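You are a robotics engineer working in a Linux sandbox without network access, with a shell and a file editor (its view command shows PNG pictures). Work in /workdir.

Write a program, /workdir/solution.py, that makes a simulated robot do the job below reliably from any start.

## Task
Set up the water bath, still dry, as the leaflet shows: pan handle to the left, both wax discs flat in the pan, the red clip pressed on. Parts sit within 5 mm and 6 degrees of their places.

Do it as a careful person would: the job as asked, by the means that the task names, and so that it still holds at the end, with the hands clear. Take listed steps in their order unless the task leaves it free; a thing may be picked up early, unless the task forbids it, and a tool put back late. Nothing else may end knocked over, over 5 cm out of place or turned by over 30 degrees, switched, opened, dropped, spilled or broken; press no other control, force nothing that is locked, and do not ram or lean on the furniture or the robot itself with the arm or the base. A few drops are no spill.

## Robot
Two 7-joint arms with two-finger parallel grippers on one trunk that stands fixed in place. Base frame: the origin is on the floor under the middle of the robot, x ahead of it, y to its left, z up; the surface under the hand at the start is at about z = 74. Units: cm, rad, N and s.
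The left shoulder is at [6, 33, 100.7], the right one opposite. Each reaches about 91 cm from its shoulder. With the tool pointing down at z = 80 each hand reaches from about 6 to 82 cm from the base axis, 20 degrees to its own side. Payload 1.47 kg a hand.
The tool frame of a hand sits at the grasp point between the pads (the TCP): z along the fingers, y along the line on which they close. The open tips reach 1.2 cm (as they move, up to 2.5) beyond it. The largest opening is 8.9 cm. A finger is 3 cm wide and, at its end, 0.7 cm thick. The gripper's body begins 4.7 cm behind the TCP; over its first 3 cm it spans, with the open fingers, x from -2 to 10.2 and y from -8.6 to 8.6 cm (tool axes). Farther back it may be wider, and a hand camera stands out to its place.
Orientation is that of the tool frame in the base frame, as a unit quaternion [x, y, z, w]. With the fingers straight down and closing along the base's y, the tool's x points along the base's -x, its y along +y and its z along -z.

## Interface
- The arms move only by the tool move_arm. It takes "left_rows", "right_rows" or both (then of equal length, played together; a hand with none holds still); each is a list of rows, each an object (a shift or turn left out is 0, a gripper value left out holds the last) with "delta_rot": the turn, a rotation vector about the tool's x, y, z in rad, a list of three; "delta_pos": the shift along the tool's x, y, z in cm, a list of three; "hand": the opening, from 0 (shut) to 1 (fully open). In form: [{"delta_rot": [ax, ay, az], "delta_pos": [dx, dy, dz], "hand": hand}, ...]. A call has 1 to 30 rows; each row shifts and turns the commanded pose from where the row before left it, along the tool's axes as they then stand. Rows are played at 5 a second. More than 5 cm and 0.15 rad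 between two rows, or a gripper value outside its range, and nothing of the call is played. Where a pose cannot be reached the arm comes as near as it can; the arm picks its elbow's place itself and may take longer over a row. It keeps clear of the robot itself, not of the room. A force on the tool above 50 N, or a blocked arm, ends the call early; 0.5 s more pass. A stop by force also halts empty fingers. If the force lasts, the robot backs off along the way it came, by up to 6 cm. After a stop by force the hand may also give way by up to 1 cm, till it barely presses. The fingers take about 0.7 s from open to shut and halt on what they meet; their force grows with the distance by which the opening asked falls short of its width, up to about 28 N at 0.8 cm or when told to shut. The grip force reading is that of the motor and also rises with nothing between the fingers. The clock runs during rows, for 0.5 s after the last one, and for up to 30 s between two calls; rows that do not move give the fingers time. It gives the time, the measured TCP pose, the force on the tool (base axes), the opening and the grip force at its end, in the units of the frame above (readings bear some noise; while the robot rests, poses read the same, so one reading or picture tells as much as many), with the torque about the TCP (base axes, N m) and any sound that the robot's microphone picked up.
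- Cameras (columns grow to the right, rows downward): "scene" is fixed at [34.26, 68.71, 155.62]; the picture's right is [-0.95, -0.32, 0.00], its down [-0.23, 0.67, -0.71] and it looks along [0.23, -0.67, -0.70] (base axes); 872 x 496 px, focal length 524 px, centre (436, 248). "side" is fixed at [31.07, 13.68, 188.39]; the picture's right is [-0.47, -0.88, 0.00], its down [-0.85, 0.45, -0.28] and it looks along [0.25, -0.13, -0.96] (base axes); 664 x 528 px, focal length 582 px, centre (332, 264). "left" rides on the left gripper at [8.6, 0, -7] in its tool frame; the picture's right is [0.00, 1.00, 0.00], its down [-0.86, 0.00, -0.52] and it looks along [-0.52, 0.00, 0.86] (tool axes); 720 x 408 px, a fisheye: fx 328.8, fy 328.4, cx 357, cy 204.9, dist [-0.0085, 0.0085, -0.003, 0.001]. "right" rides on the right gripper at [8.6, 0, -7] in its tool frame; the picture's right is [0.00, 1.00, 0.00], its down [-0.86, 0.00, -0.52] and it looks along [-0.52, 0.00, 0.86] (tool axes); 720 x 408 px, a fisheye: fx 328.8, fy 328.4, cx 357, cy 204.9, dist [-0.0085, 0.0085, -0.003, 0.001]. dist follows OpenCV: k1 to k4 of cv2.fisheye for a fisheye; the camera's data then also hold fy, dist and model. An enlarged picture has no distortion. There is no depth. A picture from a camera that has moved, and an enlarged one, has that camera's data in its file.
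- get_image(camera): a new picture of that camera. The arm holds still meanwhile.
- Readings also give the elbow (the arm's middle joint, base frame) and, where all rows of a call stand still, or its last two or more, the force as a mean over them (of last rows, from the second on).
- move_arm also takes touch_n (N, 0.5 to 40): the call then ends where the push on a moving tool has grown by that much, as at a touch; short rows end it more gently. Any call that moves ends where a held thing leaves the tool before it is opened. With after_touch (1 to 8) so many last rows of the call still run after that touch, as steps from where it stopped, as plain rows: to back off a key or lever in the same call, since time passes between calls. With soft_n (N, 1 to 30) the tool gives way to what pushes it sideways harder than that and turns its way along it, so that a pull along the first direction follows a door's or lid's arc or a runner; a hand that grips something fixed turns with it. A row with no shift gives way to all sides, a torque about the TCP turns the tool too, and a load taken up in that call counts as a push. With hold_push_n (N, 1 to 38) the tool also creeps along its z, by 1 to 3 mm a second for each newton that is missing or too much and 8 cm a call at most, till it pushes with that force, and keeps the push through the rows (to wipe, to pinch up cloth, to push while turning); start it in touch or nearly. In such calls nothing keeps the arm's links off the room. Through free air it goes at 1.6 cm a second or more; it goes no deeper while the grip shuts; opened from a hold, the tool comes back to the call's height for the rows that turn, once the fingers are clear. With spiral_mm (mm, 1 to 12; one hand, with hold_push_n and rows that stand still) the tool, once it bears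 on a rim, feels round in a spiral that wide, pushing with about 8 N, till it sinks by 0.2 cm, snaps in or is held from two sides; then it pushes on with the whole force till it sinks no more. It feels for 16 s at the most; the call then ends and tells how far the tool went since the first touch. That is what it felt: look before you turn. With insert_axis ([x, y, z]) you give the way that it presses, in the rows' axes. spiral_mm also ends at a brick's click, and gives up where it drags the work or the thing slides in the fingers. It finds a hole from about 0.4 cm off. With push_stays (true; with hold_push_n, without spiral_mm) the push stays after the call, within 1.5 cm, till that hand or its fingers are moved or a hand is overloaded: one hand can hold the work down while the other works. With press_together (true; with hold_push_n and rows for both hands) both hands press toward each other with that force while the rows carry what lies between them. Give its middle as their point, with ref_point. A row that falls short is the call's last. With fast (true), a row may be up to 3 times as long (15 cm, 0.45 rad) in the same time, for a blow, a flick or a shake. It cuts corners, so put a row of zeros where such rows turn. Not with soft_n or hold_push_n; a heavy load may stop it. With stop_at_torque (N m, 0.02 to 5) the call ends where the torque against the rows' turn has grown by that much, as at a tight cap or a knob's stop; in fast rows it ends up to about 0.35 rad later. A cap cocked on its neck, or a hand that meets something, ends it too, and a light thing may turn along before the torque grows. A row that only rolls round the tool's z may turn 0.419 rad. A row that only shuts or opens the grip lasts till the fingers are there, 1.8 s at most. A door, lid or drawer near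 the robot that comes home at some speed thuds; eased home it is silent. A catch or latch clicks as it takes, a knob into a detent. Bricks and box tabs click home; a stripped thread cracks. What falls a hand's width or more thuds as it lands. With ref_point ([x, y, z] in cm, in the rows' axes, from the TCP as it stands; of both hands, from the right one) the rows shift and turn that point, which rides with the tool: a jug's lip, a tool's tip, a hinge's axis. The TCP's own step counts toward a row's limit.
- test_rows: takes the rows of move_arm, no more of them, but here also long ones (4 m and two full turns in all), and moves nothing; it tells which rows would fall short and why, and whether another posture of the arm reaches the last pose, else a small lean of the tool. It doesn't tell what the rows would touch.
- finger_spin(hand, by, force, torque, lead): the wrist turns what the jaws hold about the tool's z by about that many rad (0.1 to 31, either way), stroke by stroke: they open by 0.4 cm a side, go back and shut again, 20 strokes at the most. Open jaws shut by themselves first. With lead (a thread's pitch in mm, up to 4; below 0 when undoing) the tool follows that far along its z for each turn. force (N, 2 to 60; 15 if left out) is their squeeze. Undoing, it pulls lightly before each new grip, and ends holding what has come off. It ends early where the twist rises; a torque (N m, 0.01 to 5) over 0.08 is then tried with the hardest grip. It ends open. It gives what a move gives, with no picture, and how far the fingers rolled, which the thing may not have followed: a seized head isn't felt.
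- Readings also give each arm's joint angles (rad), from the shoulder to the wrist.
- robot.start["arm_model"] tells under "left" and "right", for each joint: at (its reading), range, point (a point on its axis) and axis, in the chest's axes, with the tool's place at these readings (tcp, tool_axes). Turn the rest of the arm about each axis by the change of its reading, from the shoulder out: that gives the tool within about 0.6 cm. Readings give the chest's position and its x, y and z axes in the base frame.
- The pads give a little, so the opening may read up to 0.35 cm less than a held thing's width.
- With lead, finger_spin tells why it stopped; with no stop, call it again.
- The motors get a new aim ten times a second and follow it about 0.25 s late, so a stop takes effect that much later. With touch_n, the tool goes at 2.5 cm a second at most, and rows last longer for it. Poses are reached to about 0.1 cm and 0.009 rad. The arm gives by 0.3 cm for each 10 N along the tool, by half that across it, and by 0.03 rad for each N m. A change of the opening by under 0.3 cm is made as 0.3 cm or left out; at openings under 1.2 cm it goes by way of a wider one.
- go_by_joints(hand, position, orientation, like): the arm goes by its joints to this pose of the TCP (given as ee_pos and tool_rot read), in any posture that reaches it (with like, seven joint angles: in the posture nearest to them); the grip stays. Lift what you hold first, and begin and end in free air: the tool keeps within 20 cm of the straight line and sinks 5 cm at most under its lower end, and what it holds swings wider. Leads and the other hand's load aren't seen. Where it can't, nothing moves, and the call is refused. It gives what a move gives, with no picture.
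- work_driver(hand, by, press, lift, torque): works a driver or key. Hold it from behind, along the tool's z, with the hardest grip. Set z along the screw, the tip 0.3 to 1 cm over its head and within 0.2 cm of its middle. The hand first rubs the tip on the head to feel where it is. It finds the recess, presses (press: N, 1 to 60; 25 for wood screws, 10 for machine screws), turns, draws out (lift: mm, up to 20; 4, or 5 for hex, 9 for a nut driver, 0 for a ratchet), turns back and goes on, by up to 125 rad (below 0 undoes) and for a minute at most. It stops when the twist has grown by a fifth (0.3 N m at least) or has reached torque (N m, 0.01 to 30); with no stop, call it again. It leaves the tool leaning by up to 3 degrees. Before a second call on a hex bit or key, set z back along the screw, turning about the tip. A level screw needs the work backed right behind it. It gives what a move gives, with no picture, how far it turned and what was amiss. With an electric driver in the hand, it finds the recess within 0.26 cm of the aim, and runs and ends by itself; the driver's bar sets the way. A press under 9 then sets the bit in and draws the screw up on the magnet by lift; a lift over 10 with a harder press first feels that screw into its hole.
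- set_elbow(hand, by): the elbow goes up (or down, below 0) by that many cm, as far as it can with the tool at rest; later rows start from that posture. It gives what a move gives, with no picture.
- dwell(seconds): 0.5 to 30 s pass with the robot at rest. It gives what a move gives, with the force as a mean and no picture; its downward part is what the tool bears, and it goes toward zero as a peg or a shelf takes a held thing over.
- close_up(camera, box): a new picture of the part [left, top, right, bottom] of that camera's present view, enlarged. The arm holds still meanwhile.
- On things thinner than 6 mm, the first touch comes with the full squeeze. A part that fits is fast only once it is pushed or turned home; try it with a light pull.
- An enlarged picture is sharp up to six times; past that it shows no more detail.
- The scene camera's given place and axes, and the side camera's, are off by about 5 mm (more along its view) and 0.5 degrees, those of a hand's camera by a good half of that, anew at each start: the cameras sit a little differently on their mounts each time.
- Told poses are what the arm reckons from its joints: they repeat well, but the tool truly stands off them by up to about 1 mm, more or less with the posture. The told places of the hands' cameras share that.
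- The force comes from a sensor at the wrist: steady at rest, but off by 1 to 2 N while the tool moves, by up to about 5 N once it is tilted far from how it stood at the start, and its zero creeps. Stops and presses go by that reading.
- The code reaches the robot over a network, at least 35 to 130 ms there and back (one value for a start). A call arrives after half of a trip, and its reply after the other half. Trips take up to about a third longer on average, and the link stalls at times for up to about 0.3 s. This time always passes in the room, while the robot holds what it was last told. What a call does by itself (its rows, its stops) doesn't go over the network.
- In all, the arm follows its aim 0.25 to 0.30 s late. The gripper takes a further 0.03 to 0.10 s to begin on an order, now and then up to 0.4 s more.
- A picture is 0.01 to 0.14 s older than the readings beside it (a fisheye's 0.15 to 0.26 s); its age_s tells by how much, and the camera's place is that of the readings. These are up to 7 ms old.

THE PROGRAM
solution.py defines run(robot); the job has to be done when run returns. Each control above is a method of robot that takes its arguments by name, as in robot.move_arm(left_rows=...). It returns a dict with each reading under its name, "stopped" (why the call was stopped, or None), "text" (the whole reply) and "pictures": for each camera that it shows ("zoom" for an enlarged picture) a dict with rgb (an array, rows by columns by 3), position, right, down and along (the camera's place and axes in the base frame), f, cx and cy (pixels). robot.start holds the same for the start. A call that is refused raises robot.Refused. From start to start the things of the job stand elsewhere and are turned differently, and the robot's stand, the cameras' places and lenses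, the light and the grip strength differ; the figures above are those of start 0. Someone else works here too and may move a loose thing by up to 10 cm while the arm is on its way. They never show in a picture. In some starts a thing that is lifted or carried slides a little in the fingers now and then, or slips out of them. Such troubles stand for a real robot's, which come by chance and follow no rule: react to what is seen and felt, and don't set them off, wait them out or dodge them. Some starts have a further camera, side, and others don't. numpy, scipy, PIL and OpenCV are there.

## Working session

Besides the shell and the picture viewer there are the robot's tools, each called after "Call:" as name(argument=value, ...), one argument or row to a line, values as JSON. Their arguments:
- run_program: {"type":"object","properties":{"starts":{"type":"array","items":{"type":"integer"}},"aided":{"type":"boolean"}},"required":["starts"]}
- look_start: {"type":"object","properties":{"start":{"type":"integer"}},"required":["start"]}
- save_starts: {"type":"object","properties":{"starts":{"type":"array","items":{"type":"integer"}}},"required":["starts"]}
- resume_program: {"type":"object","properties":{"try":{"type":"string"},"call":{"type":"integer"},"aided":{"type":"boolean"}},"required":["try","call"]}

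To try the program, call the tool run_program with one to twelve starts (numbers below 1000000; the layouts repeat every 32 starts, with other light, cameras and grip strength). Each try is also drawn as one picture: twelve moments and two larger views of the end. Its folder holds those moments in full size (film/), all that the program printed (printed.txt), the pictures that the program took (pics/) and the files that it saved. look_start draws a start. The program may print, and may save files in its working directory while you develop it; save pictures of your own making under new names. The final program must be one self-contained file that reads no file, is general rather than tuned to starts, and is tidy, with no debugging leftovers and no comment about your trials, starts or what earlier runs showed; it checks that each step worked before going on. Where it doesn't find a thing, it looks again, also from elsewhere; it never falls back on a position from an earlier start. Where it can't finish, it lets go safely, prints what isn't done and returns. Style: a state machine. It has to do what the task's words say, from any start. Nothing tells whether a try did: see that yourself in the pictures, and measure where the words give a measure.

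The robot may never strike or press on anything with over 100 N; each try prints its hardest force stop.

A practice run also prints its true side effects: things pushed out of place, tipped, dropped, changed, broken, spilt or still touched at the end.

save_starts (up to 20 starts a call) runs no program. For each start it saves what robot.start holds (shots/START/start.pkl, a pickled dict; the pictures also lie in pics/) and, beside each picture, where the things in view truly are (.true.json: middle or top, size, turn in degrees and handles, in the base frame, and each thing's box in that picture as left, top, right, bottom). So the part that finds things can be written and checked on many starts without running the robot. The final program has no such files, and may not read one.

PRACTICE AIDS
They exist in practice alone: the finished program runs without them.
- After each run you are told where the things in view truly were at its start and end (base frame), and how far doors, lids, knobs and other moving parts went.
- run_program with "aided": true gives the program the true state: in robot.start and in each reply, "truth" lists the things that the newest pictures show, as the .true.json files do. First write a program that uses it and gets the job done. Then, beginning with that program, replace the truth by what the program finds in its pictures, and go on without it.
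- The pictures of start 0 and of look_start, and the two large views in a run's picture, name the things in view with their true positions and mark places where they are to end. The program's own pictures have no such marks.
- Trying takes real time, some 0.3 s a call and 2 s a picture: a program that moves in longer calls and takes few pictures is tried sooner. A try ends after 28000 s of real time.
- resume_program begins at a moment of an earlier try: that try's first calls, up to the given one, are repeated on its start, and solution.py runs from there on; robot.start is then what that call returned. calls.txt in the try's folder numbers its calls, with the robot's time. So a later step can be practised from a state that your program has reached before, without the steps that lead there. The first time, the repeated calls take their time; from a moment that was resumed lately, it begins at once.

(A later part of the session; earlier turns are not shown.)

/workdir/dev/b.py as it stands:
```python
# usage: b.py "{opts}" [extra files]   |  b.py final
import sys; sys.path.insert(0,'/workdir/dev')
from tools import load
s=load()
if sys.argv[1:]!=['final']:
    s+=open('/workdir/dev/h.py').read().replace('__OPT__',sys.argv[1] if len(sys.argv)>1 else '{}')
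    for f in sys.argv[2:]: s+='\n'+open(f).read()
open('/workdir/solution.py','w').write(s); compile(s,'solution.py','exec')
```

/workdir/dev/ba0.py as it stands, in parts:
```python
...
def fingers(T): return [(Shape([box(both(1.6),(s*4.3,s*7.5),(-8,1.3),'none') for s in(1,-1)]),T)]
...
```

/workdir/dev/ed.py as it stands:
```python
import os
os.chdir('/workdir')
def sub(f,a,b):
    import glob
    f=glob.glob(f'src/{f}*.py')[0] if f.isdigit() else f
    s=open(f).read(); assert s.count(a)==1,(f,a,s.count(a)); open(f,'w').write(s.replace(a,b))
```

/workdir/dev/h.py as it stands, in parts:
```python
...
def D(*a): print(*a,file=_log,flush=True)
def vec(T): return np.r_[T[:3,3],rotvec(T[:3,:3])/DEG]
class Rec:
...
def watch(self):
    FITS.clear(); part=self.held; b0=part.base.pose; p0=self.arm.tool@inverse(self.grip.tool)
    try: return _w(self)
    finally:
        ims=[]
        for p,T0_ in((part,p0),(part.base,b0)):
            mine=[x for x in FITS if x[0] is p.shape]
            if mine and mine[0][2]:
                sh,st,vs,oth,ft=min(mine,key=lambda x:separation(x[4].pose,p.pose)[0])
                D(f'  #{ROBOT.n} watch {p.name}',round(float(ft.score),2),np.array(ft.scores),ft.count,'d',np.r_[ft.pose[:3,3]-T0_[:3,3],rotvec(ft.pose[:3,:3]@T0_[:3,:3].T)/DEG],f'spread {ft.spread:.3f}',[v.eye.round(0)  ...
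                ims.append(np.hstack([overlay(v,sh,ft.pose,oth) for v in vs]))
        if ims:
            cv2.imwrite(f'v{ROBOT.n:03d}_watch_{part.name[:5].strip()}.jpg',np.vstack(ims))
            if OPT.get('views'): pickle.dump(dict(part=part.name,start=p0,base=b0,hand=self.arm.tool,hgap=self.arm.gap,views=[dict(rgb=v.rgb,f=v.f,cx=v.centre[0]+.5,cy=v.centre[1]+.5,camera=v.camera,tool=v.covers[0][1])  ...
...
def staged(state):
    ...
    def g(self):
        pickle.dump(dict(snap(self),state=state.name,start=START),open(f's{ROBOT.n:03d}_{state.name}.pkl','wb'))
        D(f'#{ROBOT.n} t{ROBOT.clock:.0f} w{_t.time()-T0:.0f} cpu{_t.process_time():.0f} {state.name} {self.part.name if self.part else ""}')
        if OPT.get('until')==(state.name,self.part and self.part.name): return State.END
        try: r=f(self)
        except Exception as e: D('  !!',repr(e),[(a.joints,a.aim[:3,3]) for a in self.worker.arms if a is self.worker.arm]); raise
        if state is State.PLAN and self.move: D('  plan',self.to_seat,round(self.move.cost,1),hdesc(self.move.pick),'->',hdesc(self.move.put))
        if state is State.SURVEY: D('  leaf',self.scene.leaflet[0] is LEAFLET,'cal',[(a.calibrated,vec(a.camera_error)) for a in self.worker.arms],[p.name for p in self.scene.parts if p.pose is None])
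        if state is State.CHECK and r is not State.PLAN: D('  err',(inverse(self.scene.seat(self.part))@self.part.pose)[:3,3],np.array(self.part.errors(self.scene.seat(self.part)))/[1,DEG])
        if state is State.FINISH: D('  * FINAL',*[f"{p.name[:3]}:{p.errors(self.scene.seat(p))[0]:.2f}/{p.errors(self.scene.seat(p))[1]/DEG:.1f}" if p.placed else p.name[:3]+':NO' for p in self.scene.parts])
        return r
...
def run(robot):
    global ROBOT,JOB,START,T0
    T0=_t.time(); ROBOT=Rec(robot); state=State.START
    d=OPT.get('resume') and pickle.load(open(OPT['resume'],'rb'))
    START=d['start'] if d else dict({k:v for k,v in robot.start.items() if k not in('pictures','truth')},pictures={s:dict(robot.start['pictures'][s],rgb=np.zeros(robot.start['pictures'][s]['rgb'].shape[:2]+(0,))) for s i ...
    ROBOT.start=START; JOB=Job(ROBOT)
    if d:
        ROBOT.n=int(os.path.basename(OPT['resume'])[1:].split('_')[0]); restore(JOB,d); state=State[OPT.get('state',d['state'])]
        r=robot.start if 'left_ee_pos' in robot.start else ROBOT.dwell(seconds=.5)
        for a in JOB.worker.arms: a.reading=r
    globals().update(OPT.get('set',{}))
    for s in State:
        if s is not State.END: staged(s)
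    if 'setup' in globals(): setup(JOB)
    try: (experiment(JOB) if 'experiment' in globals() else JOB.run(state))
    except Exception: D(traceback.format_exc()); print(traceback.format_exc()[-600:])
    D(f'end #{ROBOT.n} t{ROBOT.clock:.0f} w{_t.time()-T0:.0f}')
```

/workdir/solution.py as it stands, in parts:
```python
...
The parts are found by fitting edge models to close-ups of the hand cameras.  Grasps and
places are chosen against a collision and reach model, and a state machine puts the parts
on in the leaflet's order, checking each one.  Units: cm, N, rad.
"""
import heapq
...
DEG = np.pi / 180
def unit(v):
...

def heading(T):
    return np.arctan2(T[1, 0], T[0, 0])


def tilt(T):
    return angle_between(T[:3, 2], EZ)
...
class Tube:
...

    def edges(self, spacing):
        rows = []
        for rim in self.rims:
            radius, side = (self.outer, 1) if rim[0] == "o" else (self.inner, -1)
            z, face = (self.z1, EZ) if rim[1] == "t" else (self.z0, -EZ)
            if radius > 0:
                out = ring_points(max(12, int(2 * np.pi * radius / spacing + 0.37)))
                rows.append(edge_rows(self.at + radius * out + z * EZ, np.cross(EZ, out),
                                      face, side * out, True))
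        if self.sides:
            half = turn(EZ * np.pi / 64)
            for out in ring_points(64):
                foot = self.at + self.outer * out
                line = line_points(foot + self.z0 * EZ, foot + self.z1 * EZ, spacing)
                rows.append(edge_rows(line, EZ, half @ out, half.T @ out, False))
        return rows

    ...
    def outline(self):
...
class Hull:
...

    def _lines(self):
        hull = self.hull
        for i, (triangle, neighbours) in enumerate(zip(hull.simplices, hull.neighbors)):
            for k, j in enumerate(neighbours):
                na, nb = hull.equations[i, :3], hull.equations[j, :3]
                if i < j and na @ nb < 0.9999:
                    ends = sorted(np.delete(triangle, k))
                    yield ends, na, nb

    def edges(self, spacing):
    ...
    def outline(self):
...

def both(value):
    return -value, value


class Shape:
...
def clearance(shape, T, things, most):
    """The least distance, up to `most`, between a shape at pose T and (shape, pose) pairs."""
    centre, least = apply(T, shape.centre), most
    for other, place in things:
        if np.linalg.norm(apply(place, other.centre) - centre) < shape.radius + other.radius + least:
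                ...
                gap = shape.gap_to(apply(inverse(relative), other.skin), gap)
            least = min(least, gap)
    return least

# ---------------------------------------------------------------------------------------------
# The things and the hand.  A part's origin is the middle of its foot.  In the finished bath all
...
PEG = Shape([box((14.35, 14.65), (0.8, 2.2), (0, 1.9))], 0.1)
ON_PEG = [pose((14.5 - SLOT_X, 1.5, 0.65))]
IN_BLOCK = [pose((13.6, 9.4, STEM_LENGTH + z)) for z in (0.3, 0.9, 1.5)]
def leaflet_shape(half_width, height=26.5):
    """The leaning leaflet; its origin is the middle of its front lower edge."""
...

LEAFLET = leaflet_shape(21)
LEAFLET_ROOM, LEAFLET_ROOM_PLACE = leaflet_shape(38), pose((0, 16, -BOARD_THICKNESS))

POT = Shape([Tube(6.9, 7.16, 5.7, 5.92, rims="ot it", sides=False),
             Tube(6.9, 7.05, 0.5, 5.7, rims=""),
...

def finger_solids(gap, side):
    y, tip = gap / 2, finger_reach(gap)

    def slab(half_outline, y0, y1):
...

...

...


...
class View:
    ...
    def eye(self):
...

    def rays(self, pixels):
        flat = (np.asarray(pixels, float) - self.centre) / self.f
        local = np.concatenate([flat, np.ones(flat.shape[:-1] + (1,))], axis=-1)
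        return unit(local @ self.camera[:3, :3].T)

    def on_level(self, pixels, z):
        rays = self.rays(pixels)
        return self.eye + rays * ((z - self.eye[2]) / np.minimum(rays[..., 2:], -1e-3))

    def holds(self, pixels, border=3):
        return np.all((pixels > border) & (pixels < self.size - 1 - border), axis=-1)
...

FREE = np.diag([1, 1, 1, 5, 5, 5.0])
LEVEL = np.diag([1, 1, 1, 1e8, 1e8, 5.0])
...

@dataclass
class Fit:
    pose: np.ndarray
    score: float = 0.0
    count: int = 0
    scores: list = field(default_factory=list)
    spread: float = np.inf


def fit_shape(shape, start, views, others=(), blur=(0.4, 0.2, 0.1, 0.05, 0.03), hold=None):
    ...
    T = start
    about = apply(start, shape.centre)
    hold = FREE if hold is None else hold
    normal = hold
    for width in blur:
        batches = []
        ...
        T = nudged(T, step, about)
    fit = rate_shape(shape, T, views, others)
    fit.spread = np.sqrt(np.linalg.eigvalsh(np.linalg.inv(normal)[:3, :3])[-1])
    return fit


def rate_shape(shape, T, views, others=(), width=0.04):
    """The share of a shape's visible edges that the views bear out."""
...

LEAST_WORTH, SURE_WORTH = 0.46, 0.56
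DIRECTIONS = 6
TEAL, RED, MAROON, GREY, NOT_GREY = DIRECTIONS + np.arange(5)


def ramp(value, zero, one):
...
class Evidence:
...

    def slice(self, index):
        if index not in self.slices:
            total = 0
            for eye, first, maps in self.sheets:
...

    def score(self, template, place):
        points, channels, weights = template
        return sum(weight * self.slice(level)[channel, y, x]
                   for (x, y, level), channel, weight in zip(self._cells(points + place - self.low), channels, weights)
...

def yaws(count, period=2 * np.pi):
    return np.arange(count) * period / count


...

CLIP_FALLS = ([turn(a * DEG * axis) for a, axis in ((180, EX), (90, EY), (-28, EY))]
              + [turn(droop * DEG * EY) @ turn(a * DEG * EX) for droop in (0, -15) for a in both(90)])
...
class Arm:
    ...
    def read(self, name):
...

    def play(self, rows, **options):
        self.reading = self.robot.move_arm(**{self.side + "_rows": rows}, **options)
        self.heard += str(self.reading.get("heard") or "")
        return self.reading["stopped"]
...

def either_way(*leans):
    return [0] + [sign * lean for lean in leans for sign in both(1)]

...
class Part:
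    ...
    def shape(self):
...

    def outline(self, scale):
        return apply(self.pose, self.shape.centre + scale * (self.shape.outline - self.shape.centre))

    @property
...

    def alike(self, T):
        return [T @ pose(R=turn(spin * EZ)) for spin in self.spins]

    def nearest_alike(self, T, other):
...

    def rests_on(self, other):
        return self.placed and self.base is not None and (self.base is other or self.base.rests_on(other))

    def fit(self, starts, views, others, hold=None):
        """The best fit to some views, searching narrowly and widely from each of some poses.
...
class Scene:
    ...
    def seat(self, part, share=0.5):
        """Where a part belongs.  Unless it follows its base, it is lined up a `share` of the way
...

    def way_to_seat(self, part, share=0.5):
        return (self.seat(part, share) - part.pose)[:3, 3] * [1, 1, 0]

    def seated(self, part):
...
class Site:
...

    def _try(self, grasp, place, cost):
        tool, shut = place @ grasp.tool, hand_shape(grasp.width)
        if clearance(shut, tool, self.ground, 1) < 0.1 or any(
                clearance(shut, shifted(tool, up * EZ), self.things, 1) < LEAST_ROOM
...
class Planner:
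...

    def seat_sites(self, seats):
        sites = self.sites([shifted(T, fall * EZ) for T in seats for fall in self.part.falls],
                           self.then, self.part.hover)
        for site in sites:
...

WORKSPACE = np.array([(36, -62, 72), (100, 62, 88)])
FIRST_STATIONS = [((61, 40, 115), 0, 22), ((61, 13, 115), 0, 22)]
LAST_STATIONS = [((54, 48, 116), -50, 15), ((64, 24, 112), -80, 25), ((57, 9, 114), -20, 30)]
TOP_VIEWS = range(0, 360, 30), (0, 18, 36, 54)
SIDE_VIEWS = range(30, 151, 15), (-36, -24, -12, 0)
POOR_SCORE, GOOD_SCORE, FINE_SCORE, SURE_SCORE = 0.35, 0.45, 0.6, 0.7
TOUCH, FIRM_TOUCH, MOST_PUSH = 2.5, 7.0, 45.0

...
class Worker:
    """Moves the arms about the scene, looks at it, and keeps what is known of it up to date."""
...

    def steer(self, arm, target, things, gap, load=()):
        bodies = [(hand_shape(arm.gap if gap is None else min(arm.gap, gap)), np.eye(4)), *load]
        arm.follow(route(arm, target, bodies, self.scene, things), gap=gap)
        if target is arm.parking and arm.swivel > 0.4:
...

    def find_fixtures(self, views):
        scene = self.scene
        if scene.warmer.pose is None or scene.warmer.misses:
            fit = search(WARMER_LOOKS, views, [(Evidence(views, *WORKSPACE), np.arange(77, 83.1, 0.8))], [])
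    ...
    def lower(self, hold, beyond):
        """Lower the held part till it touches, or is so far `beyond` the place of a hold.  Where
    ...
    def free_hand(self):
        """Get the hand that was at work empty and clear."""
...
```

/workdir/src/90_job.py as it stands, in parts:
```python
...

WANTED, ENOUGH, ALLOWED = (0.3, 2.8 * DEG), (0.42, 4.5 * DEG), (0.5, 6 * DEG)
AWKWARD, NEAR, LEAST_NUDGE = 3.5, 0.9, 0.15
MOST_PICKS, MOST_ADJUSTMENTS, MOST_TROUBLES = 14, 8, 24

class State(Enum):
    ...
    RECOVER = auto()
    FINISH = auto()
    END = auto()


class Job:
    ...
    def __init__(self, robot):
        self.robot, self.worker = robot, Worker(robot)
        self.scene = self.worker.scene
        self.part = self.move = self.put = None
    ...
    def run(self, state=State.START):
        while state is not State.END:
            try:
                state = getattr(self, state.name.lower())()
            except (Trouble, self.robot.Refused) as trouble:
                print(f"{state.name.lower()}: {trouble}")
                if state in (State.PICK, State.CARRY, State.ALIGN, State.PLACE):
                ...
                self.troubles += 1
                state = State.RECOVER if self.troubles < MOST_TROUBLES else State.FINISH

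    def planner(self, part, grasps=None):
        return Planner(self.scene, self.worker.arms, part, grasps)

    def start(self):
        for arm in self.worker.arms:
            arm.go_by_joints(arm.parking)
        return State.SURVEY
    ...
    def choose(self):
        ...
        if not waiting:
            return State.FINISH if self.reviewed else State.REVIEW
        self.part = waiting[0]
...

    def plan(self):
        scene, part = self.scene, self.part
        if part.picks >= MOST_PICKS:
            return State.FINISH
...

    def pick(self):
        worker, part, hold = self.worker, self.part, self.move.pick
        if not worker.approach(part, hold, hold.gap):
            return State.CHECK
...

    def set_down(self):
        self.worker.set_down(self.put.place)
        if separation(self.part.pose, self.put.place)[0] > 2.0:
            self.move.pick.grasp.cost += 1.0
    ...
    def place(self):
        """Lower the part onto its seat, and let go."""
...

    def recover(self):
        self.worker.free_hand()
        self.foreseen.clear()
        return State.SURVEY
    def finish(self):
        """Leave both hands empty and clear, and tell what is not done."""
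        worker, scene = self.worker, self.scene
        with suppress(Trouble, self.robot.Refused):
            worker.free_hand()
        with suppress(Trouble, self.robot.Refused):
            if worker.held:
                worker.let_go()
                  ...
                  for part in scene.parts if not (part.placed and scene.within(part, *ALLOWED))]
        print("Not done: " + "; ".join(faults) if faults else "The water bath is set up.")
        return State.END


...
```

```bash
cd /workdir; python3 - <<'E'
import sys; sys.path.insert(0,'dev')
from ed import sub
sub('00','''places are chosen against a collision and reach model, and a state machine puts the parts
on in the leaflet's order, checking each one.  Units: cm, N, rad.
"""''','''places are chosen against a collision and reach model.  A state machine (`Job`, at the end)
puts the parts on the warmer in the leaflet's order: pot, trivet, collar, pan, wax discs,
clip, thermometer.

    START -> SURVEY -> REVIEW -> CHOOSE -> ... -> REVIEW -> CHOOSE -> FINISH
    each part:  CHOOSE -> CHECK -> PLAN -> PICK -> CARRY (-> ALIGN) -> PLACE -> CHECK (-> PRESS)

SET_DOWN, CLEAR and SHOVE deal with a part that cannot be taken to its seat as it lies.
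ADJUST, CENTRE and NUDGE put right what sits a little off.  Any trouble leads to RECOVER and
a new SURVEY.  FINISH leaves the hands clear and tells what is not done.

Units: cm, N, rad.  A pose is a 4 x 4 matrix in the robot's base frame.
"""''')
sub('10','''def heading(T):
    return np.arctan2(T[1, 0], T[0, 0])


''','')
sub('10','''            least = min(least, gap)
    return least
''','''            least = min(least, gap)
    return least

''')
sub('10','''    def edges(self, spacing):
        rows = []
        for rim in self.rims:''','''    def edges(self, spacing):
        """Samples of the rims, and of the side, where that may be the outline."""
        rows = []
        for rim in self.rims:''')
sub('10','''    def _lines(self):
        hull''','''    def _lines(self):
        """The hull's edges: their ends, and the normals of the faces that meet there."""
        hull''')
sub('10','''def both(value):
    return -value, value
''','''def both(value):
    """A value with either sign."""
    return -value, value
''')
sub('20','''ON_PEG = [pose''','''
# Where to look first for the clip and the thermometer, in the warmer's frame.
ON_PEG = [pose''')
sub('20','''LEAFLET = leaflet_shape(21)
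LEAFLET_ROOM,''','''LEAFLET = leaflet_shape(21)

# The room behind the board that the hands keep out of while the leaflet has not been found.
LEAFLET_ROOM,''')
sub('20','''def finger_solids(gap, side):
''','''def finger_solids(gap, side):
    """One finger with its pad and its links, in the tool's frame."""
''')
sub('30','''    def on_level(self, pixels, z):
        rays = self.rays(pixels)
        return self.eye + rays * ((z - self.eye[2]) / np.minimum(rays[..., 2:], -1e-3))

''','')
sub('30','''FREE = np.diag''','''# Stiffnesses that tie a fit to its start: against shifts along x, y, z, then turns about them.
FREE = np.diag''')
sub('30','''class Fit:
    pose''','''class Fit:
    """A pose, and the share of its `count` visible edge samples that all views, and each, bear out."""
    pose''')
sub('30','''    spread: float = np.inf
''','')
sub('30','''    fit = rate_shape(shape, T, views, others)
    fit.spread = np.sqrt(np.linalg.eigvalsh(np.linalg.inv(normal)[:3, :3])[-1])
    return fit
''','''    return rate_shape(shape, T, views, others)
''')
sub('30','''    hold = FREE if hold is None else hold
    normal = hold
''','''    hold = FREE if hold is None else hold
''')
sub('40','''LEAST_WORTH, SURE_WORTH = 0.46, 0.56
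DIRECTIONS = 6
''','''LEAST_WORTH, SURE_WORTH = 0.46, 0.56

# The maps of evidence: one for each direction of an edge, then one for each colour.
DIRECTIONS = 6
''')
sub('40','''    def slice(self, index):
''','''    def slice(self, index):
        """The maps at one level, as a mean over the views that see each cell."""
''')
sub('40','''    def score(self, template, place):
''','''    def score(self, template, place):
        """A template's score at one place."""
''')
sub('40','''def yaws(count, period=2 * np.pi):
''','''def yaws(count, period=2 * np.pi):
    """Angles spread evenly over a period."""
''')
sub('40','''CLIP_FALLS = (''','''# The ways in which the clip may lie when it is not upright.
CLIP_FALLS = (''')
sub('50','''    def play(self, rows, **options):
''','''    def play(self, rows, **options):
        """One call of move_arm.  Returns why it stopped early, or None."""
''')
sub('60','''def either_way(*leans):
    return [0] + [sign * lean for lean in leans for sign in both(1)]''','''def either_way(*angles):
    """Zero, and each angle with either sign."""
    return [0] + [sign * angle for angle in angles for sign in both(1)]''')
sub('60','''    def outline(self, scale):
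''','''    def outline(self, scale):
        """Its corners in the base frame, spread about its middle by a factor."""
''')
sub('60','''    def alike(self, T):
''','''    def alike(self, T):
        """The poses that cannot be told from T."""
''')
sub('60','''    def rests_on(self, other):
''','''    def rests_on(self, other):
        """Whether it is in its place and borne by the other part, if only by way of more parts."""
''')
sub('60','''    def way_to_seat(self, part, share=0.5):
''','''    def way_to_seat(self, part, share=0.5):
        """The level shift that would bring a part to its seat."""
''')
sub('70','''    def _try(self, grasp, place, cost):
''','''    def _try(self, grasp, place, cost):
        """The hold with the opening and the way out that leave most room, or None."""
''')
sub('70','''@dataclass
class Move:
    pick''','''@dataclass
class Move:
    """The holds with which a part is taken up and put down."""
    pick''')
sub('70','''    def seat_sites(self, seats):
''','''    def seat_sites(self, seats):
        """For each arm, the ways to put the part in one of some seats."""
''')
sub('80','''WORKSPACE = np''','''# The box that is searched, and the left hand's places to look from, as (TCP, yaw, lean) with
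# angles in degrees; the right hand's are their mirror images.
WORKSPACE = np''')
sub('80','''TOP_VIEWS = range''','''
# The yaws and the leans, in degrees, from which close-ups are chosen.
TOP_VIEWS = range''')
sub('80','''POOR_SCORE, GOOD''','''
POOR_SCORE, GOOD''')
sub('80','''    def steer(self, arm, target, things, gap, load=()):
''','''    def steer(self, arm, target, things, gap, load=()):
        """Take a hand and its load to a pose between some things, and keep its elbow up."""
''')
sub('80','''    def find_fixtures(self, views):
''','''    def find_fixtures(self, views):
        """Find the warmer, which is fixed to the board, and the leaflet.  Returns whether the warmer is known."""
''')
sub('90','''WANTED, ENOUGH, ALLOWED = (0.3, 2.8 * DEG), (0.42, 4.5 * DEG), (0.5, 6 * DEG)
AWKWARD, NEAR, LEAST_NUDGE = 3.5, 0.9, 0.15
''','''# Distances and angles from a seat: what is aimed for, what will do where it is hard to better,
# and what the task allows.
WANTED, ENOUGH, ALLOWED = (0.27, 2.8 * DEG), (0.42, 4.5 * DEG), (0.5, 6 * DEG)

AWKWARD = 3.5       # the cost of a move from which a way by a free spot is sought
NEAR = 0.9          # the height over its seat at which a held part is measured last
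LEAST_NUDGE = 0.15  # the shortest slide that is worth making
''')
sub('90','''    FINISH = auto()
    END = auto()
''','''    FINISH = auto()
''')
sub('90','''        self.robot, self.worker = robot, Worker(robot)
''','''        self.worker = Worker(robot)
''')
sub('90','''        while state is not State.END:
            try:
                state = getattr(self, state.name.lower())()
            except (Trouble, self.robot.Refused) as trouble:
''','''        """Go from state to state.  Whatever fails, a refused call included, counts as a trouble,
        and a grasp that has led to one is avoided from then on."""
        while state is not State.FINISH:
            try:
                state = getattr(self, state.name.lower())()
            except Exception as trouble:
''')
sub('90','''else State.FINISH

    def planner''','''else State.FINISH
        self.finish()

    def planner''')
sub('90','''    def start(self):
''','''    def start(self):
        """Take both hands out of each other's way."""
''')
sub('90','''    def plan(self):
''','''    def plan(self):
        """Choose the arm and the grasp, and whether the part goes to its seat or to a free spot first."""
''')
sub('90','''    def pick(self):
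''','''    def pick(self):
        """Take the part up if it still lies as planned, and see that it is in the fingers."""
''')
sub('90','''    def set_down(self):
''','''    def set_down(self):
        """Put the part on a free spot, to take it up anew later."""
''')
sub('90','''    def recover(self):
''','''    def recover(self):
        """Get the hand empty and clear, to look at everything anew."""
''')
sub('90','''        with suppress(Trouble, self.robot.Refused):
            worker.free_hand()
        with suppress(Trouble, self.robot.Refused):
''','''        with suppress(Exception):
            worker.free_hand()
        with suppress(Exception):
''')
sub('90','''"The water bath is set up.")
        return State.END
''','''"The water bath is set up.")
''')
h=open('dev/h.py').read()
h=h.replace("def vec(T)","def heading(T): return np.arctan2(T[1,0],T[0,0])\ndef vec(T)",1).replace(",f'spread {ft.spread:.3f}'","").replace("return State.END","return State.FINISH").replace("        if s is not State.END: staged(s)","        staged(s)")
h=h.replace("except Exception as e: D('  !!',repr(e),","except Exception as e: isinstance(e,(Trouble,ROBOT.Refused)) or D(traceback.format_exc()); D('  !!',repr(e),")
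open('dev/h.py','w').write(h)
E
grep -n "State.END\|self.robot\b" src/90_job.py dev/*.py | head -20; grep -n "\.rays(" src/*.py; python3 dev/b.py final; python3 -c "import solution"; awk 'length>120' solution.py
```

```text
dev/sim.py:45:    while state not in(State.END,State.FINISH):
dev/simdrop.py:32:    while state not in(State.END,State.FINISH,State.PLACE,State.ALIGN) and not p.placed:
```

```bash
cd /workdir; python3 - <<'E'
import sys; sys.path.insert(0,'dev')
from ed import sub
sub('30','''    def rays(self, pixels):
        flat = (np.asarray(pixels, float) - self.centre) / self.f
        local = np.concatenate([flat, np.ones(flat.shape[:-1] + (1,))], axis=-1)
        return unit(local @ self.camera[:3, :3].T)

''','')
E
sed -i 's/State.END,//' dev/sim.py dev/simdrop.py; grep -n "\.rgb" src/*.py; python3 dev/b.py final; python3 - <<'E'
import ast,re,collections
src=open('/workdir/solution.py').read(); t=ast.parse(src)
code=ast.unparse(t)
loads=collections.Counter([n.attr for n in ast.walk(t) if isinstance(n,ast.Attribute) and isinstance(n.ctx,ast.Load)]+[n.id for n in ast.walk(t) if isinstance(n,ast.Name) and isinstance(n.ctx,ast.Load)])
defs=set()
for n in ast.walk(t):
    if isinstance(n,(ast.FunctionDef,ast.ClassDef)): defs.add(n.name)
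    elif isinstance(n,ast.Name) and isinstance(n.ctx,ast.Store): defs.add(n.id)
    elif isinstance(n,ast.Attribute) and isinstance(n.ctx,ast.Store): defs.add(n.attr)
    elif isinstance(n,ast.alias): defs.add(n.asname or n.name)
print(sorted(d for d in defs if not loads[d]))
import builtins
args={n.arg for n in ast.walk(t) if isinstance(n,ast.arg)}
print('undefined',{n.id for n in ast.walk(t) if isinstance(n,ast.Name)}-defs-args-set(dir(builtins)))
E
python3 dev/b.py "{}"
```

```text
src/30_edges.py:12:        self.rgb = picture["rgb"]
src/30_edges.py:13:        self.size = np.array(self.rgb.shape[1::-1])
src/30_edges.py:14:        self.smooth = cv2.GaussianBlur(self.rgb.astype(np.float32), (0, 0), 0.8)
['_', '__init__', 'adjust', 'align', 'carry', 'check', 'choose', 'nudge', 'plan', 'press', 'recover', 'review']
undefined {'trouble'}
```

Call:
run_program(
  starts=[166,167,168,169,170,171,172,173,174,175,176,177],
)

```text
start 166: the program ran to its end; ended at 1172 s after 610 calls; force stops 0; side effects: none; picture: runs/058_start166/film.png
truly, at the start (base frame, cm): enamel pot middle [79.1, 47.3, 78.3], turned 92.0 degrees; trivet middle [58.0, 51.2, 76.1], turned 125.0 degrees; steam collar middle [73.3, -19.9, 76.7], turned 69.0 degrees; melting pan middle [55.4, -20.7, 80.4], turned 77.0 degrees; wax disc middle [54.0, 19.2, 76.1], turned 93.0 degrees; wax disc middle [74.5, 25.4, 76.1], turned -129.0 degrees; dial thermometer middle [70.6, 1.0, 77.2], turned -117.0 degrees; thermometer clip middle [62.8, 0.1, 76.4], turned 152.0 degrees; wax warmer middle [67.4, 13.0, 78.2], turned -90.0 degrees; yellow work board middle [67.0, 13.0, 76.9], turned -90.0 degrees
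truly, at the end (base frame, cm): enamel pot middle [68.0, 13.0, 84.1], turned 90.0 degrees; trivet middle [66.8, 13.7, 82.3], turned 150.0 degrees; steam collar middle [67.9, 13.0, 87.8], turned 90.0 degrees; melting pan middle [67.9, 18.0, 88.2], turned -91.0 degrees; wax disc middle [68.0, 13.0, 84.3], turned -131.0 degrees; wax disc middle [67.8, 13.0, 85.9], turned -9.0 degrees; dial thermometer middle [67.7, 10.3, 91.7], turned -12.0 degrees; thermometer clip middle [67.7, 9.4, 92.8], turned -91.0 degrees
pick: the fingers missed the upper wax disc
The water bath is set up.

start 167: the program ran to its end; ended at 916 s after 492 calls; force stops 0; side effects: none; picture: runs/058_start167/film.png
truly, at the start (base frame, cm): enamel pot middle [72.2, 32.0, 78.3], turned -43.0 degrees; trivet middle [48.2, 29.5, 76.1], turned -40.0 degrees; steam collar middle [68.4, -35.4, 76.7], turned -10.0 degrees; melting pan middle [50.4, -32.2, 80.4], turned -92.0 degrees; wax disc middle [45.1, 6.5, 75.8], turned 38.0 degrees; wax disc middle [63.0, 12.5, 76.1], turned -90.0 degrees; dial thermometer middle [54.5, 13.3, 77.2], turned -84.0 degrees; thermometer clip middle [62.0, -14.5, 76.4], turned 88.0 degrees; wax warmer middle [62.4, -2.0, 78.2], turned -90.0 degrees; yellow work board middle [62.0, -2.0, 76.9], turned -90.0 degrees
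truly, at the end (base frame, cm): enamel pot middle [63.2, -2.0, 84.1], turned -90.0 degrees; trivet middle [62.0, -1.4, 82.3], turned 151.0 degrees; steam collar middle [63.2, -2.0, 87.8], turned 90.0 degrees; melting pan middle [63.2, 2.9, 88.2], turned -90.0 degrees; wax disc middle [63.2, -2.0, 85.9], turned 108.0 degrees; wax disc middle [63.3, -2.0, 84.3], turned -134.0 degrees; dial thermometer middle [63.3, -4.8, 91.7], turned -179.0 degrees; thermometer clip middle [63.3, -5.7, 92.8], turned -90.0 degrees
The water bath is set up.

start 168: the program ran to its end; ended at 1128 s after 590 calls; force stops 0; side effects: none; picture: runs/058_start168/film.png
truly, at the start (base frame, cm): enamel pot middle [71.5, 37.6, 78.3], turned 65.0 degrees; trivet middle [49.2, 40.6, 76.1], turned 27.0 degrees; steam collar middle [69.0, -25.5, 76.7], turned -90.0 degrees; melting pan middle [52.5, -22.2, 80.4], turned -90.0 degrees; wax disc middle [56.4, 18.1, 76.1], turned -5.0 degrees; wax disc middle [68.9, 15.9, 76.1], turned -173.0 degrees; dial thermometer middle [49.6, -7.7, 77.2], turned 105.0 degrees; thermometer clip middle [77.4, -9.0, 76.4], turned 92.0 degrees; wax warmer middle [62.4, 3.0, 78.2], turned -90.0 degrees; yellow work board middle [62.0, 3.0, 76.9], turned -90.0 degrees
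truly, at the end (base frame, cm): enamel pot middle [63.1, 3.1, 84.1], turned 90.0 degrees; trivet middle [63.3, 1.7, 82.3], turned -90.0 degrees; steam collar middle [63.2, 3.1, 87.8], turned -90.0 degrees; melting pan middle [63.3, 7.9, 88.2], turned -90.0 degrees; wax disc middle [63.3, 3.0, 85.9], turned -21.0 degrees; wax disc middle [63.4, 3.0, 84.3], turned -47.0 degrees; dial thermometer middle [63.4, 0.2, 91.7], turned -176.0 degrees; thermometer clip middle [63.4, -0.7, 92.8], turned -90.0 degrees
pick: the left arm stopped in row 6 (left hand): the held thing left the tool; the commanded pose is now the measured one
The water bath is set up.

start 169: the program ran to its end; ended at 865 s after 477 calls; force stops 0; side effects: none; picture: runs/058_start169/film.png
truly, at the start (base frame, cm): enamel pot middle [71.9, 36.7, 78.3], turned 48.0 degrees; trivet middle [49.2, 20.9, 76.1], turned 119.0 degrees; steam collar middle [72.0, -30.2, 76.7], turned -179.0 degrees; melting pan middle [52.3, -18.1, 80.4], turned 114.0 degrees; wax disc middle [62.3, 18.0, 76.1], turned -110.0 degrees; wax disc middle [72.5, 19.6, 76.1], turned -72.0 degrees; dial thermometer middle [48.7, -2.5, 77.2], turned 123.0 degrees; thermometer clip middle [64.5, -10.6, 76.9], turned -90.0 degrees; wax warmer middle [62.4, 3.0, 78.2], turned -90.0 degrees; yellow work board middle [62.0, 3.0, 76.9], turned -90.0 degrees
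truly, at the end (base frame, cm): enamel pot middle [63.1, 3.2, 84.1], turned 90.0 degrees; trivet middle [62.0, 3.8, 82.3], turned 151.0 degrees; steam collar middle [63.2, 3.2, 87.8], turned -90.0 degrees; melting pan middle [63.2, 8.0, 88.2], turned -91.0 degrees; wax disc middle [63.1, 3.0, 84.3], turned 145.0 degrees; wax disc middle [63.1, 3.0, 85.9], turned -134.0 degrees; dial thermometer middle [63.2, 0.3, 91.7], turned -156.0 degrees; thermometer clip middle [63.2, -0.6, 92.8], turned -92.0 degrees
The water bath is set up.

start 170: the program ran to its end; ended at 941 s after 508 calls; force stops 0; side effects: none; picture: runs/058_start170/film.png
truly, at the start (base frame, cm): enamel pot middle [67.5, 37.5, 78.3], turned -14.0 degrees; trivet middle [49.3, 37.4, 76.1], turned 42.0 degrees; steam collar middle [72.1, -32.7, 76.7], turned 131.0 degrees; melting pan middle [54.6, -41.6, 77.6], turned 94.0 degrees; wax disc middle [51.6, 18.2, 76.1], turned 100.0 degrees; wax disc middle [67.2, 18.2, 76.1], turned 160.0 degrees; dial thermometer middle [51.4, -9.7, 77.2], turned 23.0 degrees; thermometer clip middle [61.3, -8.9, 76.4], turned -88.0 degrees; wax warmer middle [62.4, 3.0, 78.2], turned -90.0 degrees; yellow work board middle [62.0, 3.0, 76.9], turned -90.0 degrees
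truly, at the end (base frame, cm): enamel pot middle [63.1, 3.0, 84.1], turned -90.0 degrees; trivet middle [64.3, 3.8, 82.3], turned 30.0 degrees; steam collar middle [63.1, 3.1, 87.8], turned -90.0 degrees; melting pan middle [63.1, 8.0, 88.2], turned -90.0 degrees; wax disc middle [63.1, 3.1, 85.9], turned -122.0 degrees; wax disc middle [63.0, 3.0, 84.3], turned 177.0 degrees; dial thermometer middle [63.1, 0.3, 91.7], turned 159.0 degrees; thermometer clip middle [63.1, -0.6, 92.8], turned -90.0 degrees
pick: the left arm stopped in row 6 (left hand): the held thing left the tool; the commanded pose is now the measured one
The water bath is set up.

start 171: the program ran to its end; ended at 956 s after 508 calls; force stops 0; side effects: none; picture: runs/058_start171/film.png
truly, at the start (base frame, cm): enamel pot middle [71.1, 35.4, 78.3], turned -90.0 degrees; trivet middle [49.2, 24.1, 76.1], turned -84.0 degrees; steam collar middle [72.3, -28.4, 76.7], turned -176.0 degrees; melting pan middle [51.3, -32.7, 80.4], turned -49.0 degrees; wax disc middle [48.8, 8.3, 76.1], turned 102.0 degrees; wax disc middle [63.0, 17.5, 76.1], turned -90.0 degrees; dial thermometer middle [74.8, -2.0, 77.2], turned -142.0 degrees; thermometer clip middle [64.6, -9.1, 76.4], turned 179.0 degrees; wax warmer middle [62.4, 3.0, 78.2], turned -90.0 degrees; yellow work board middle [62.0, 3.0, 76.9], turned -90.0 degrees
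truly, at the end (base frame, cm): enamel pot middle [63.1, 3.1, 84.1], turned -90.0 degrees; trivet middle [63.1, 1.6, 82.3], turned -90.0 degrees; steam collar middle [63.1, 3.1, 87.8], turned -89.0 degrees; melting pan middle [63.1, 7.8, 88.2], turned -91.0 degrees; wax disc middle [63.0, 3.0, 84.3], turned -94.0 degrees; wax disc middle [63.0, 3.0, 85.9], turned 89.0 degrees; dial thermometer middle [63.0, 0.2, 91.7], turned -26.0 degrees; thermometer clip middle [63.0, -0.7, 92.8], turned -90.0 degrees
The water bath is set up.

start 172: the program ran to its end; ended at 975 s after 508 calls; force stops 0; side effects: none; picture: runs/058_start172/film.png
truly, at the start (base frame, cm): enamel pot middle [65.3, 34.9, 78.3], turned -151.0 degrees; trivet middle [44.1, 30.1, 75.7], turned 139.0 degrees; steam collar middle [71.5, -37.5, 76.7], turned 7.0 degrees; melting pan middle [51.6, -30.8, 80.4], turned -58.0 degrees; wax disc middle [51.5, 9.5, 76.1], turned 92.0 degrees; wax disc middle [63.0, 12.5, 76.1], turned -90.0 degrees; dial thermometer middle [73.1, -17.4, 77.2], turned 102.0 degrees; thermometer clip middle [60.9, -16.1, 76.4], turned -127.0 degrees; wax warmer middle [62.4, -2.0, 78.2], turned -90.0 degrees; yellow work board middle [62.0, -2.0, 76.9], turned -90.0 degrees
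truly, at the end (base frame, cm): enamel pot middle [62.9, -2.2, 84.1], turned 91.0 degrees; trivet middle [61.8, -1.5, 82.3], turned 150.0 degrees; steam collar middle [63.0, -2.1, 87.8], turned 91.0 degrees; melting pan middle [63.1, 2.7, 88.2], turned -91.0 degrees; wax disc middle [63.0, -2.1, 85.9], turned 151.0 degrees; wax disc middle [63.0, -2.1, 84.3], turned 150.0 degrees; dial thermometer middle [63.0, -5.0, 91.7], turned 137.0 degrees; thermometer clip middle [62.9, -5.8, 92.8], turned -92.0 degrees
The water bath is set up.

start 173: the program ran to its end; ended at 939 s after 521 calls; force stops 0; side effects: none; picture: runs/058_start173/film.png
truly, at the start (base frame, cm): enamel pot middle [74.7, 33.2, 78.3], turned -158.0 degrees; trivet middle [54.5, 25.5, 76.1], turned -94.0 degrees; steam collar middle [73.5, -33.6, 76.7], turned 77.0 degrees; melting pan middle [56.3, -37.9, 80.4], turned 97.0 degrees; wax disc middle [58.5, 12.5, 76.1], turned -90.0 degrees; wax disc middle [78.8, 12.7, 76.1], turned 86.0 degrees; dial thermometer middle [70.5, -19.0, 77.2], turned 143.0 degrees; thermometer clip middle [64.2, -13.1, 76.4], turned -7.0 degrees; wax warmer middle [67.4, -2.0, 78.2], turned -90.0 degrees; yellow work board middle [67.0, -2.0, 76.9], turned -90.0 degrees
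truly, at the end (base frame, cm): enamel pot middle [68.1, -1.9, 84.1], turned 90.0 degrees; trivet middle [66.9, -1.1, 82.3], turned 150.0 degrees; steam collar middle [68.0, -1.8, 87.8], turned 90.0 degrees; melting pan middle [68.0, 2.9, 88.2], turned -91.0 degrees; wax disc middle [68.0, -1.9, 84.3], turned -152.0 degrees; wax disc middle [67.8, -1.9, 85.9], turned -124.0 degrees; dial thermometer middle [67.9, -4.7, 91.7], turned 168.0 degrees; thermometer clip middle [67.8, -5.6, 92.8], turned -93.0 degrees
The water bath is set up.

start 174: the program ran to its end; ended at 887 s after 476 calls; force stops 0; side effects: none; picture: runs/058_start174/film.png
truly, at the start (base frame, cm): enamel pot middle [69.5, 31.5, 78.3], turned 0.0 degrees; trivet middle [45.9, 29.6, 76.1], turned 106.0 degrees; steam collar middle [69.3, -33.9, 76.7], turned -155.0 degrees; melting pan middle [52.5, -22.1, 80.4], turned -90.0 degrees; wax disc middle [45.2, 18.3, 75.8], turned 159.0 degrees; wax disc middle [63.0, 17.5, 76.1], turned -90.0 degrees; dial thermometer middle [53.1, -8.5, 77.2], turned 12.0 degrees; thermometer clip middle [61.4, -9.9, 76.4], turned -110.0 degrees; wax warmer middle [62.4, 3.0, 78.2], turned -90.0 degrees; yellow work board middle [62.0, 3.0, 76.9], turned -90.0 degrees
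truly, at the end (base frame, cm): enamel pot middle [63.0, 3.1, 84.1], turned 90.0 degrees; trivet middle [63.1, 1.7, 82.3], turned -90.0 degrees; steam collar middle [63.0, 3.1, 87.8], turned -89.0 degrees; melting pan middle [63.1, 7.8, 88.2], turned -90.0 degrees; wax disc middle [63.1, 2.8, 85.9], turned -17.0 degrees; wax disc middle [63.0, 2.8, 84.3], turned -151.0 degrees; dial thermometer middle [63.1, 0.1, 91.7], turned -165.0 degrees; thermometer clip middle [63.1, -0.7, 92.8], turned -90.0 degrees
The water bath is set up.

start 175: the program ran to its end; ended at 1056 s after 523 calls; force stops 0; side effects: none; picture: runs/058_start175/film.png
truly, at the start (base frame, cm): enamel pot middle [72.2, 26.6, 78.3], turned 162.0 degrees; trivet middle [52.4, 21.0, 76.1], turned -156.0 degrees; steam collar middle [69.0, -40.3, 76.7], turned -93.0 degrees; melting pan middle [53.5, -36.6, 80.4], turned 83.0 degrees; wax disc middle [61.7, 7.0, 76.1], turned 122.0 degrees; wax disc middle [70.6, 7.6, 76.1], turned -96.0 degrees; dial thermometer middle [49.4, -13.7, 77.2], turned 129.0 degrees; thermometer clip middle [75.9, -17.3, 76.4], turned 134.0 degrees; wax warmer middle [62.4, -7.0, 78.2], turned -90.0 degrees; yellow work board middle [62.0, -7.0, 76.9], turned -90.0 degrees
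truly, at the end (base frame, cm): enamel pot middle [63.3, -6.9, 84.1], turned 90.0 degrees; trivet middle [63.2, -8.3, 82.3], turned -90.0 degrees; steam collar middle [63.2, -7.0, 87.8], turned -89.0 degrees; melting pan middle [63.2, -2.2, 88.2], turned -90.0 degrees; wax disc middle [63.2, -7.2, 85.9], turned -10.0 degrees; wax disc middle [63.2, -6.9, 84.3], turned -38.0 degrees; dial thermometer middle [63.3, -9.9, 91.7], turned 28.0 degrees; thermometer clip middle [63.2, -10.7, 92.8], turned -90.0 degrees
pick: the collar is not where it was
The water bath is set up.

start 176: the program ran to its end; ended at 962 s after 497 calls; force stops 0; side effects: none; picture: runs/058_start176/film.png
truly, at the start (base frame, cm): enamel pot middle [76.4, 36.0, 78.3], turned 77.0 degrees; trivet middle [50.4, 33.1, 76.1], turned 28.0 degrees; steam collar middle [69.0, -25.5, 76.7], turned -90.0 degrees; melting pan middle [48.8, -28.0, 80.4], turned 35.0 degrees; wax disc middle [53.6, 19.8, 76.1], turned -179.0 degrees; wax disc middle [67.3, 19.0, 76.1], turned 176.0 degrees; dial thermometer middle [75.0, -9.0, 77.2], turned -162.0 degrees; thermometer clip middle [60.4, -9.6, 76.4], turned -74.0 degrees; wax warmer middle [62.4, 3.0, 78.2], turned -90.0 degrees; yellow work board middle [62.0, 3.0, 76.9], turned -90.0 degrees
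truly, at the end (base frame, cm): enamel pot middle [63.1, 3.0, 84.1], turned 90.0 degrees; trivet middle [64.2, 3.7, 82.3], turned 30.0 degrees; steam collar middle [63.1, 3.1, 87.8], turned -90.0 degrees; melting pan middle [63.2, 7.8, 88.2], turned -90.0 degrees; wax disc middle [63.1, 3.0, 84.3], turned -14.0 degrees; wax disc middle [62.9, 3.1, 85.9], turned 177.0 degrees; dial thermometer middle [63.2, 0.1, 91.7], turned -169.0 degrees; thermometer clip middle [63.2, -0.7, 92.8], turned -90.0 degrees
The water bath is set up.

start 177: the program ran to its end; ended at 1492 s after 725 calls; force stops 0; side effects: none; picture: runs/058_start177/film.png
truly, at the start (base frame, cm): enamel pot middle [70.6, 41.9, 78.3], turned 176.0 degrees; trivet middle [52.3, 42.4, 76.1], turned -69.0 degrees; steam collar middle [71.7, -23.1, 76.7], turned -178.0 degrees; melting pan middle [51.4, -36.3, 77.7], turned 55.0 degrees; wax disc middle [47.7, 19.7, 76.1], turned 22.0 degrees; wax disc middle [65.8, 23.0, 76.1], turned 172.0 degrees; dial thermometer middle [54.2, -6.8, 77.2], turned 123.0 degrees; thermometer clip middle [67.3, -3.6, 76.4], turned -93.0 degrees; wax warmer middle [62.4, 8.0, 78.2], turned -90.0 degrees; yellow work board middle [62.0, 8.0, 76.9], turned -90.0 degrees
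truly, at the end (base frame, cm): enamel pot middle [63.1, 8.0, 84.1], turned -90.0 degrees; trivet middle [63.1, 6.7, 82.3], turned -90.0 degrees; steam collar middle [63.1, 8.2, 87.8], turned -89.0 degrees; melting pan middle [63.1, 13.0, 88.2], turned -90.0 degrees; wax disc middle [63.1, 8.1, 84.3], turned -97.0 degrees; wax disc middle [63.1, 8.1, 85.9], turned -177.0 degrees; dial thermometer middle [63.2, 5.4, 91.7], turned -172.0 degrees; thermometer clip middle [63.1, 4.5, 92.8], turned -90.0 degrees
set_down: the left arm stopped in row 12 (left hand): the held thing left the tool; the commanded pose is now the measured one
choose: the pan is not in sight
choose: the pan is not in sight
choose: the pan is not in sight
The water bath is set up.
```

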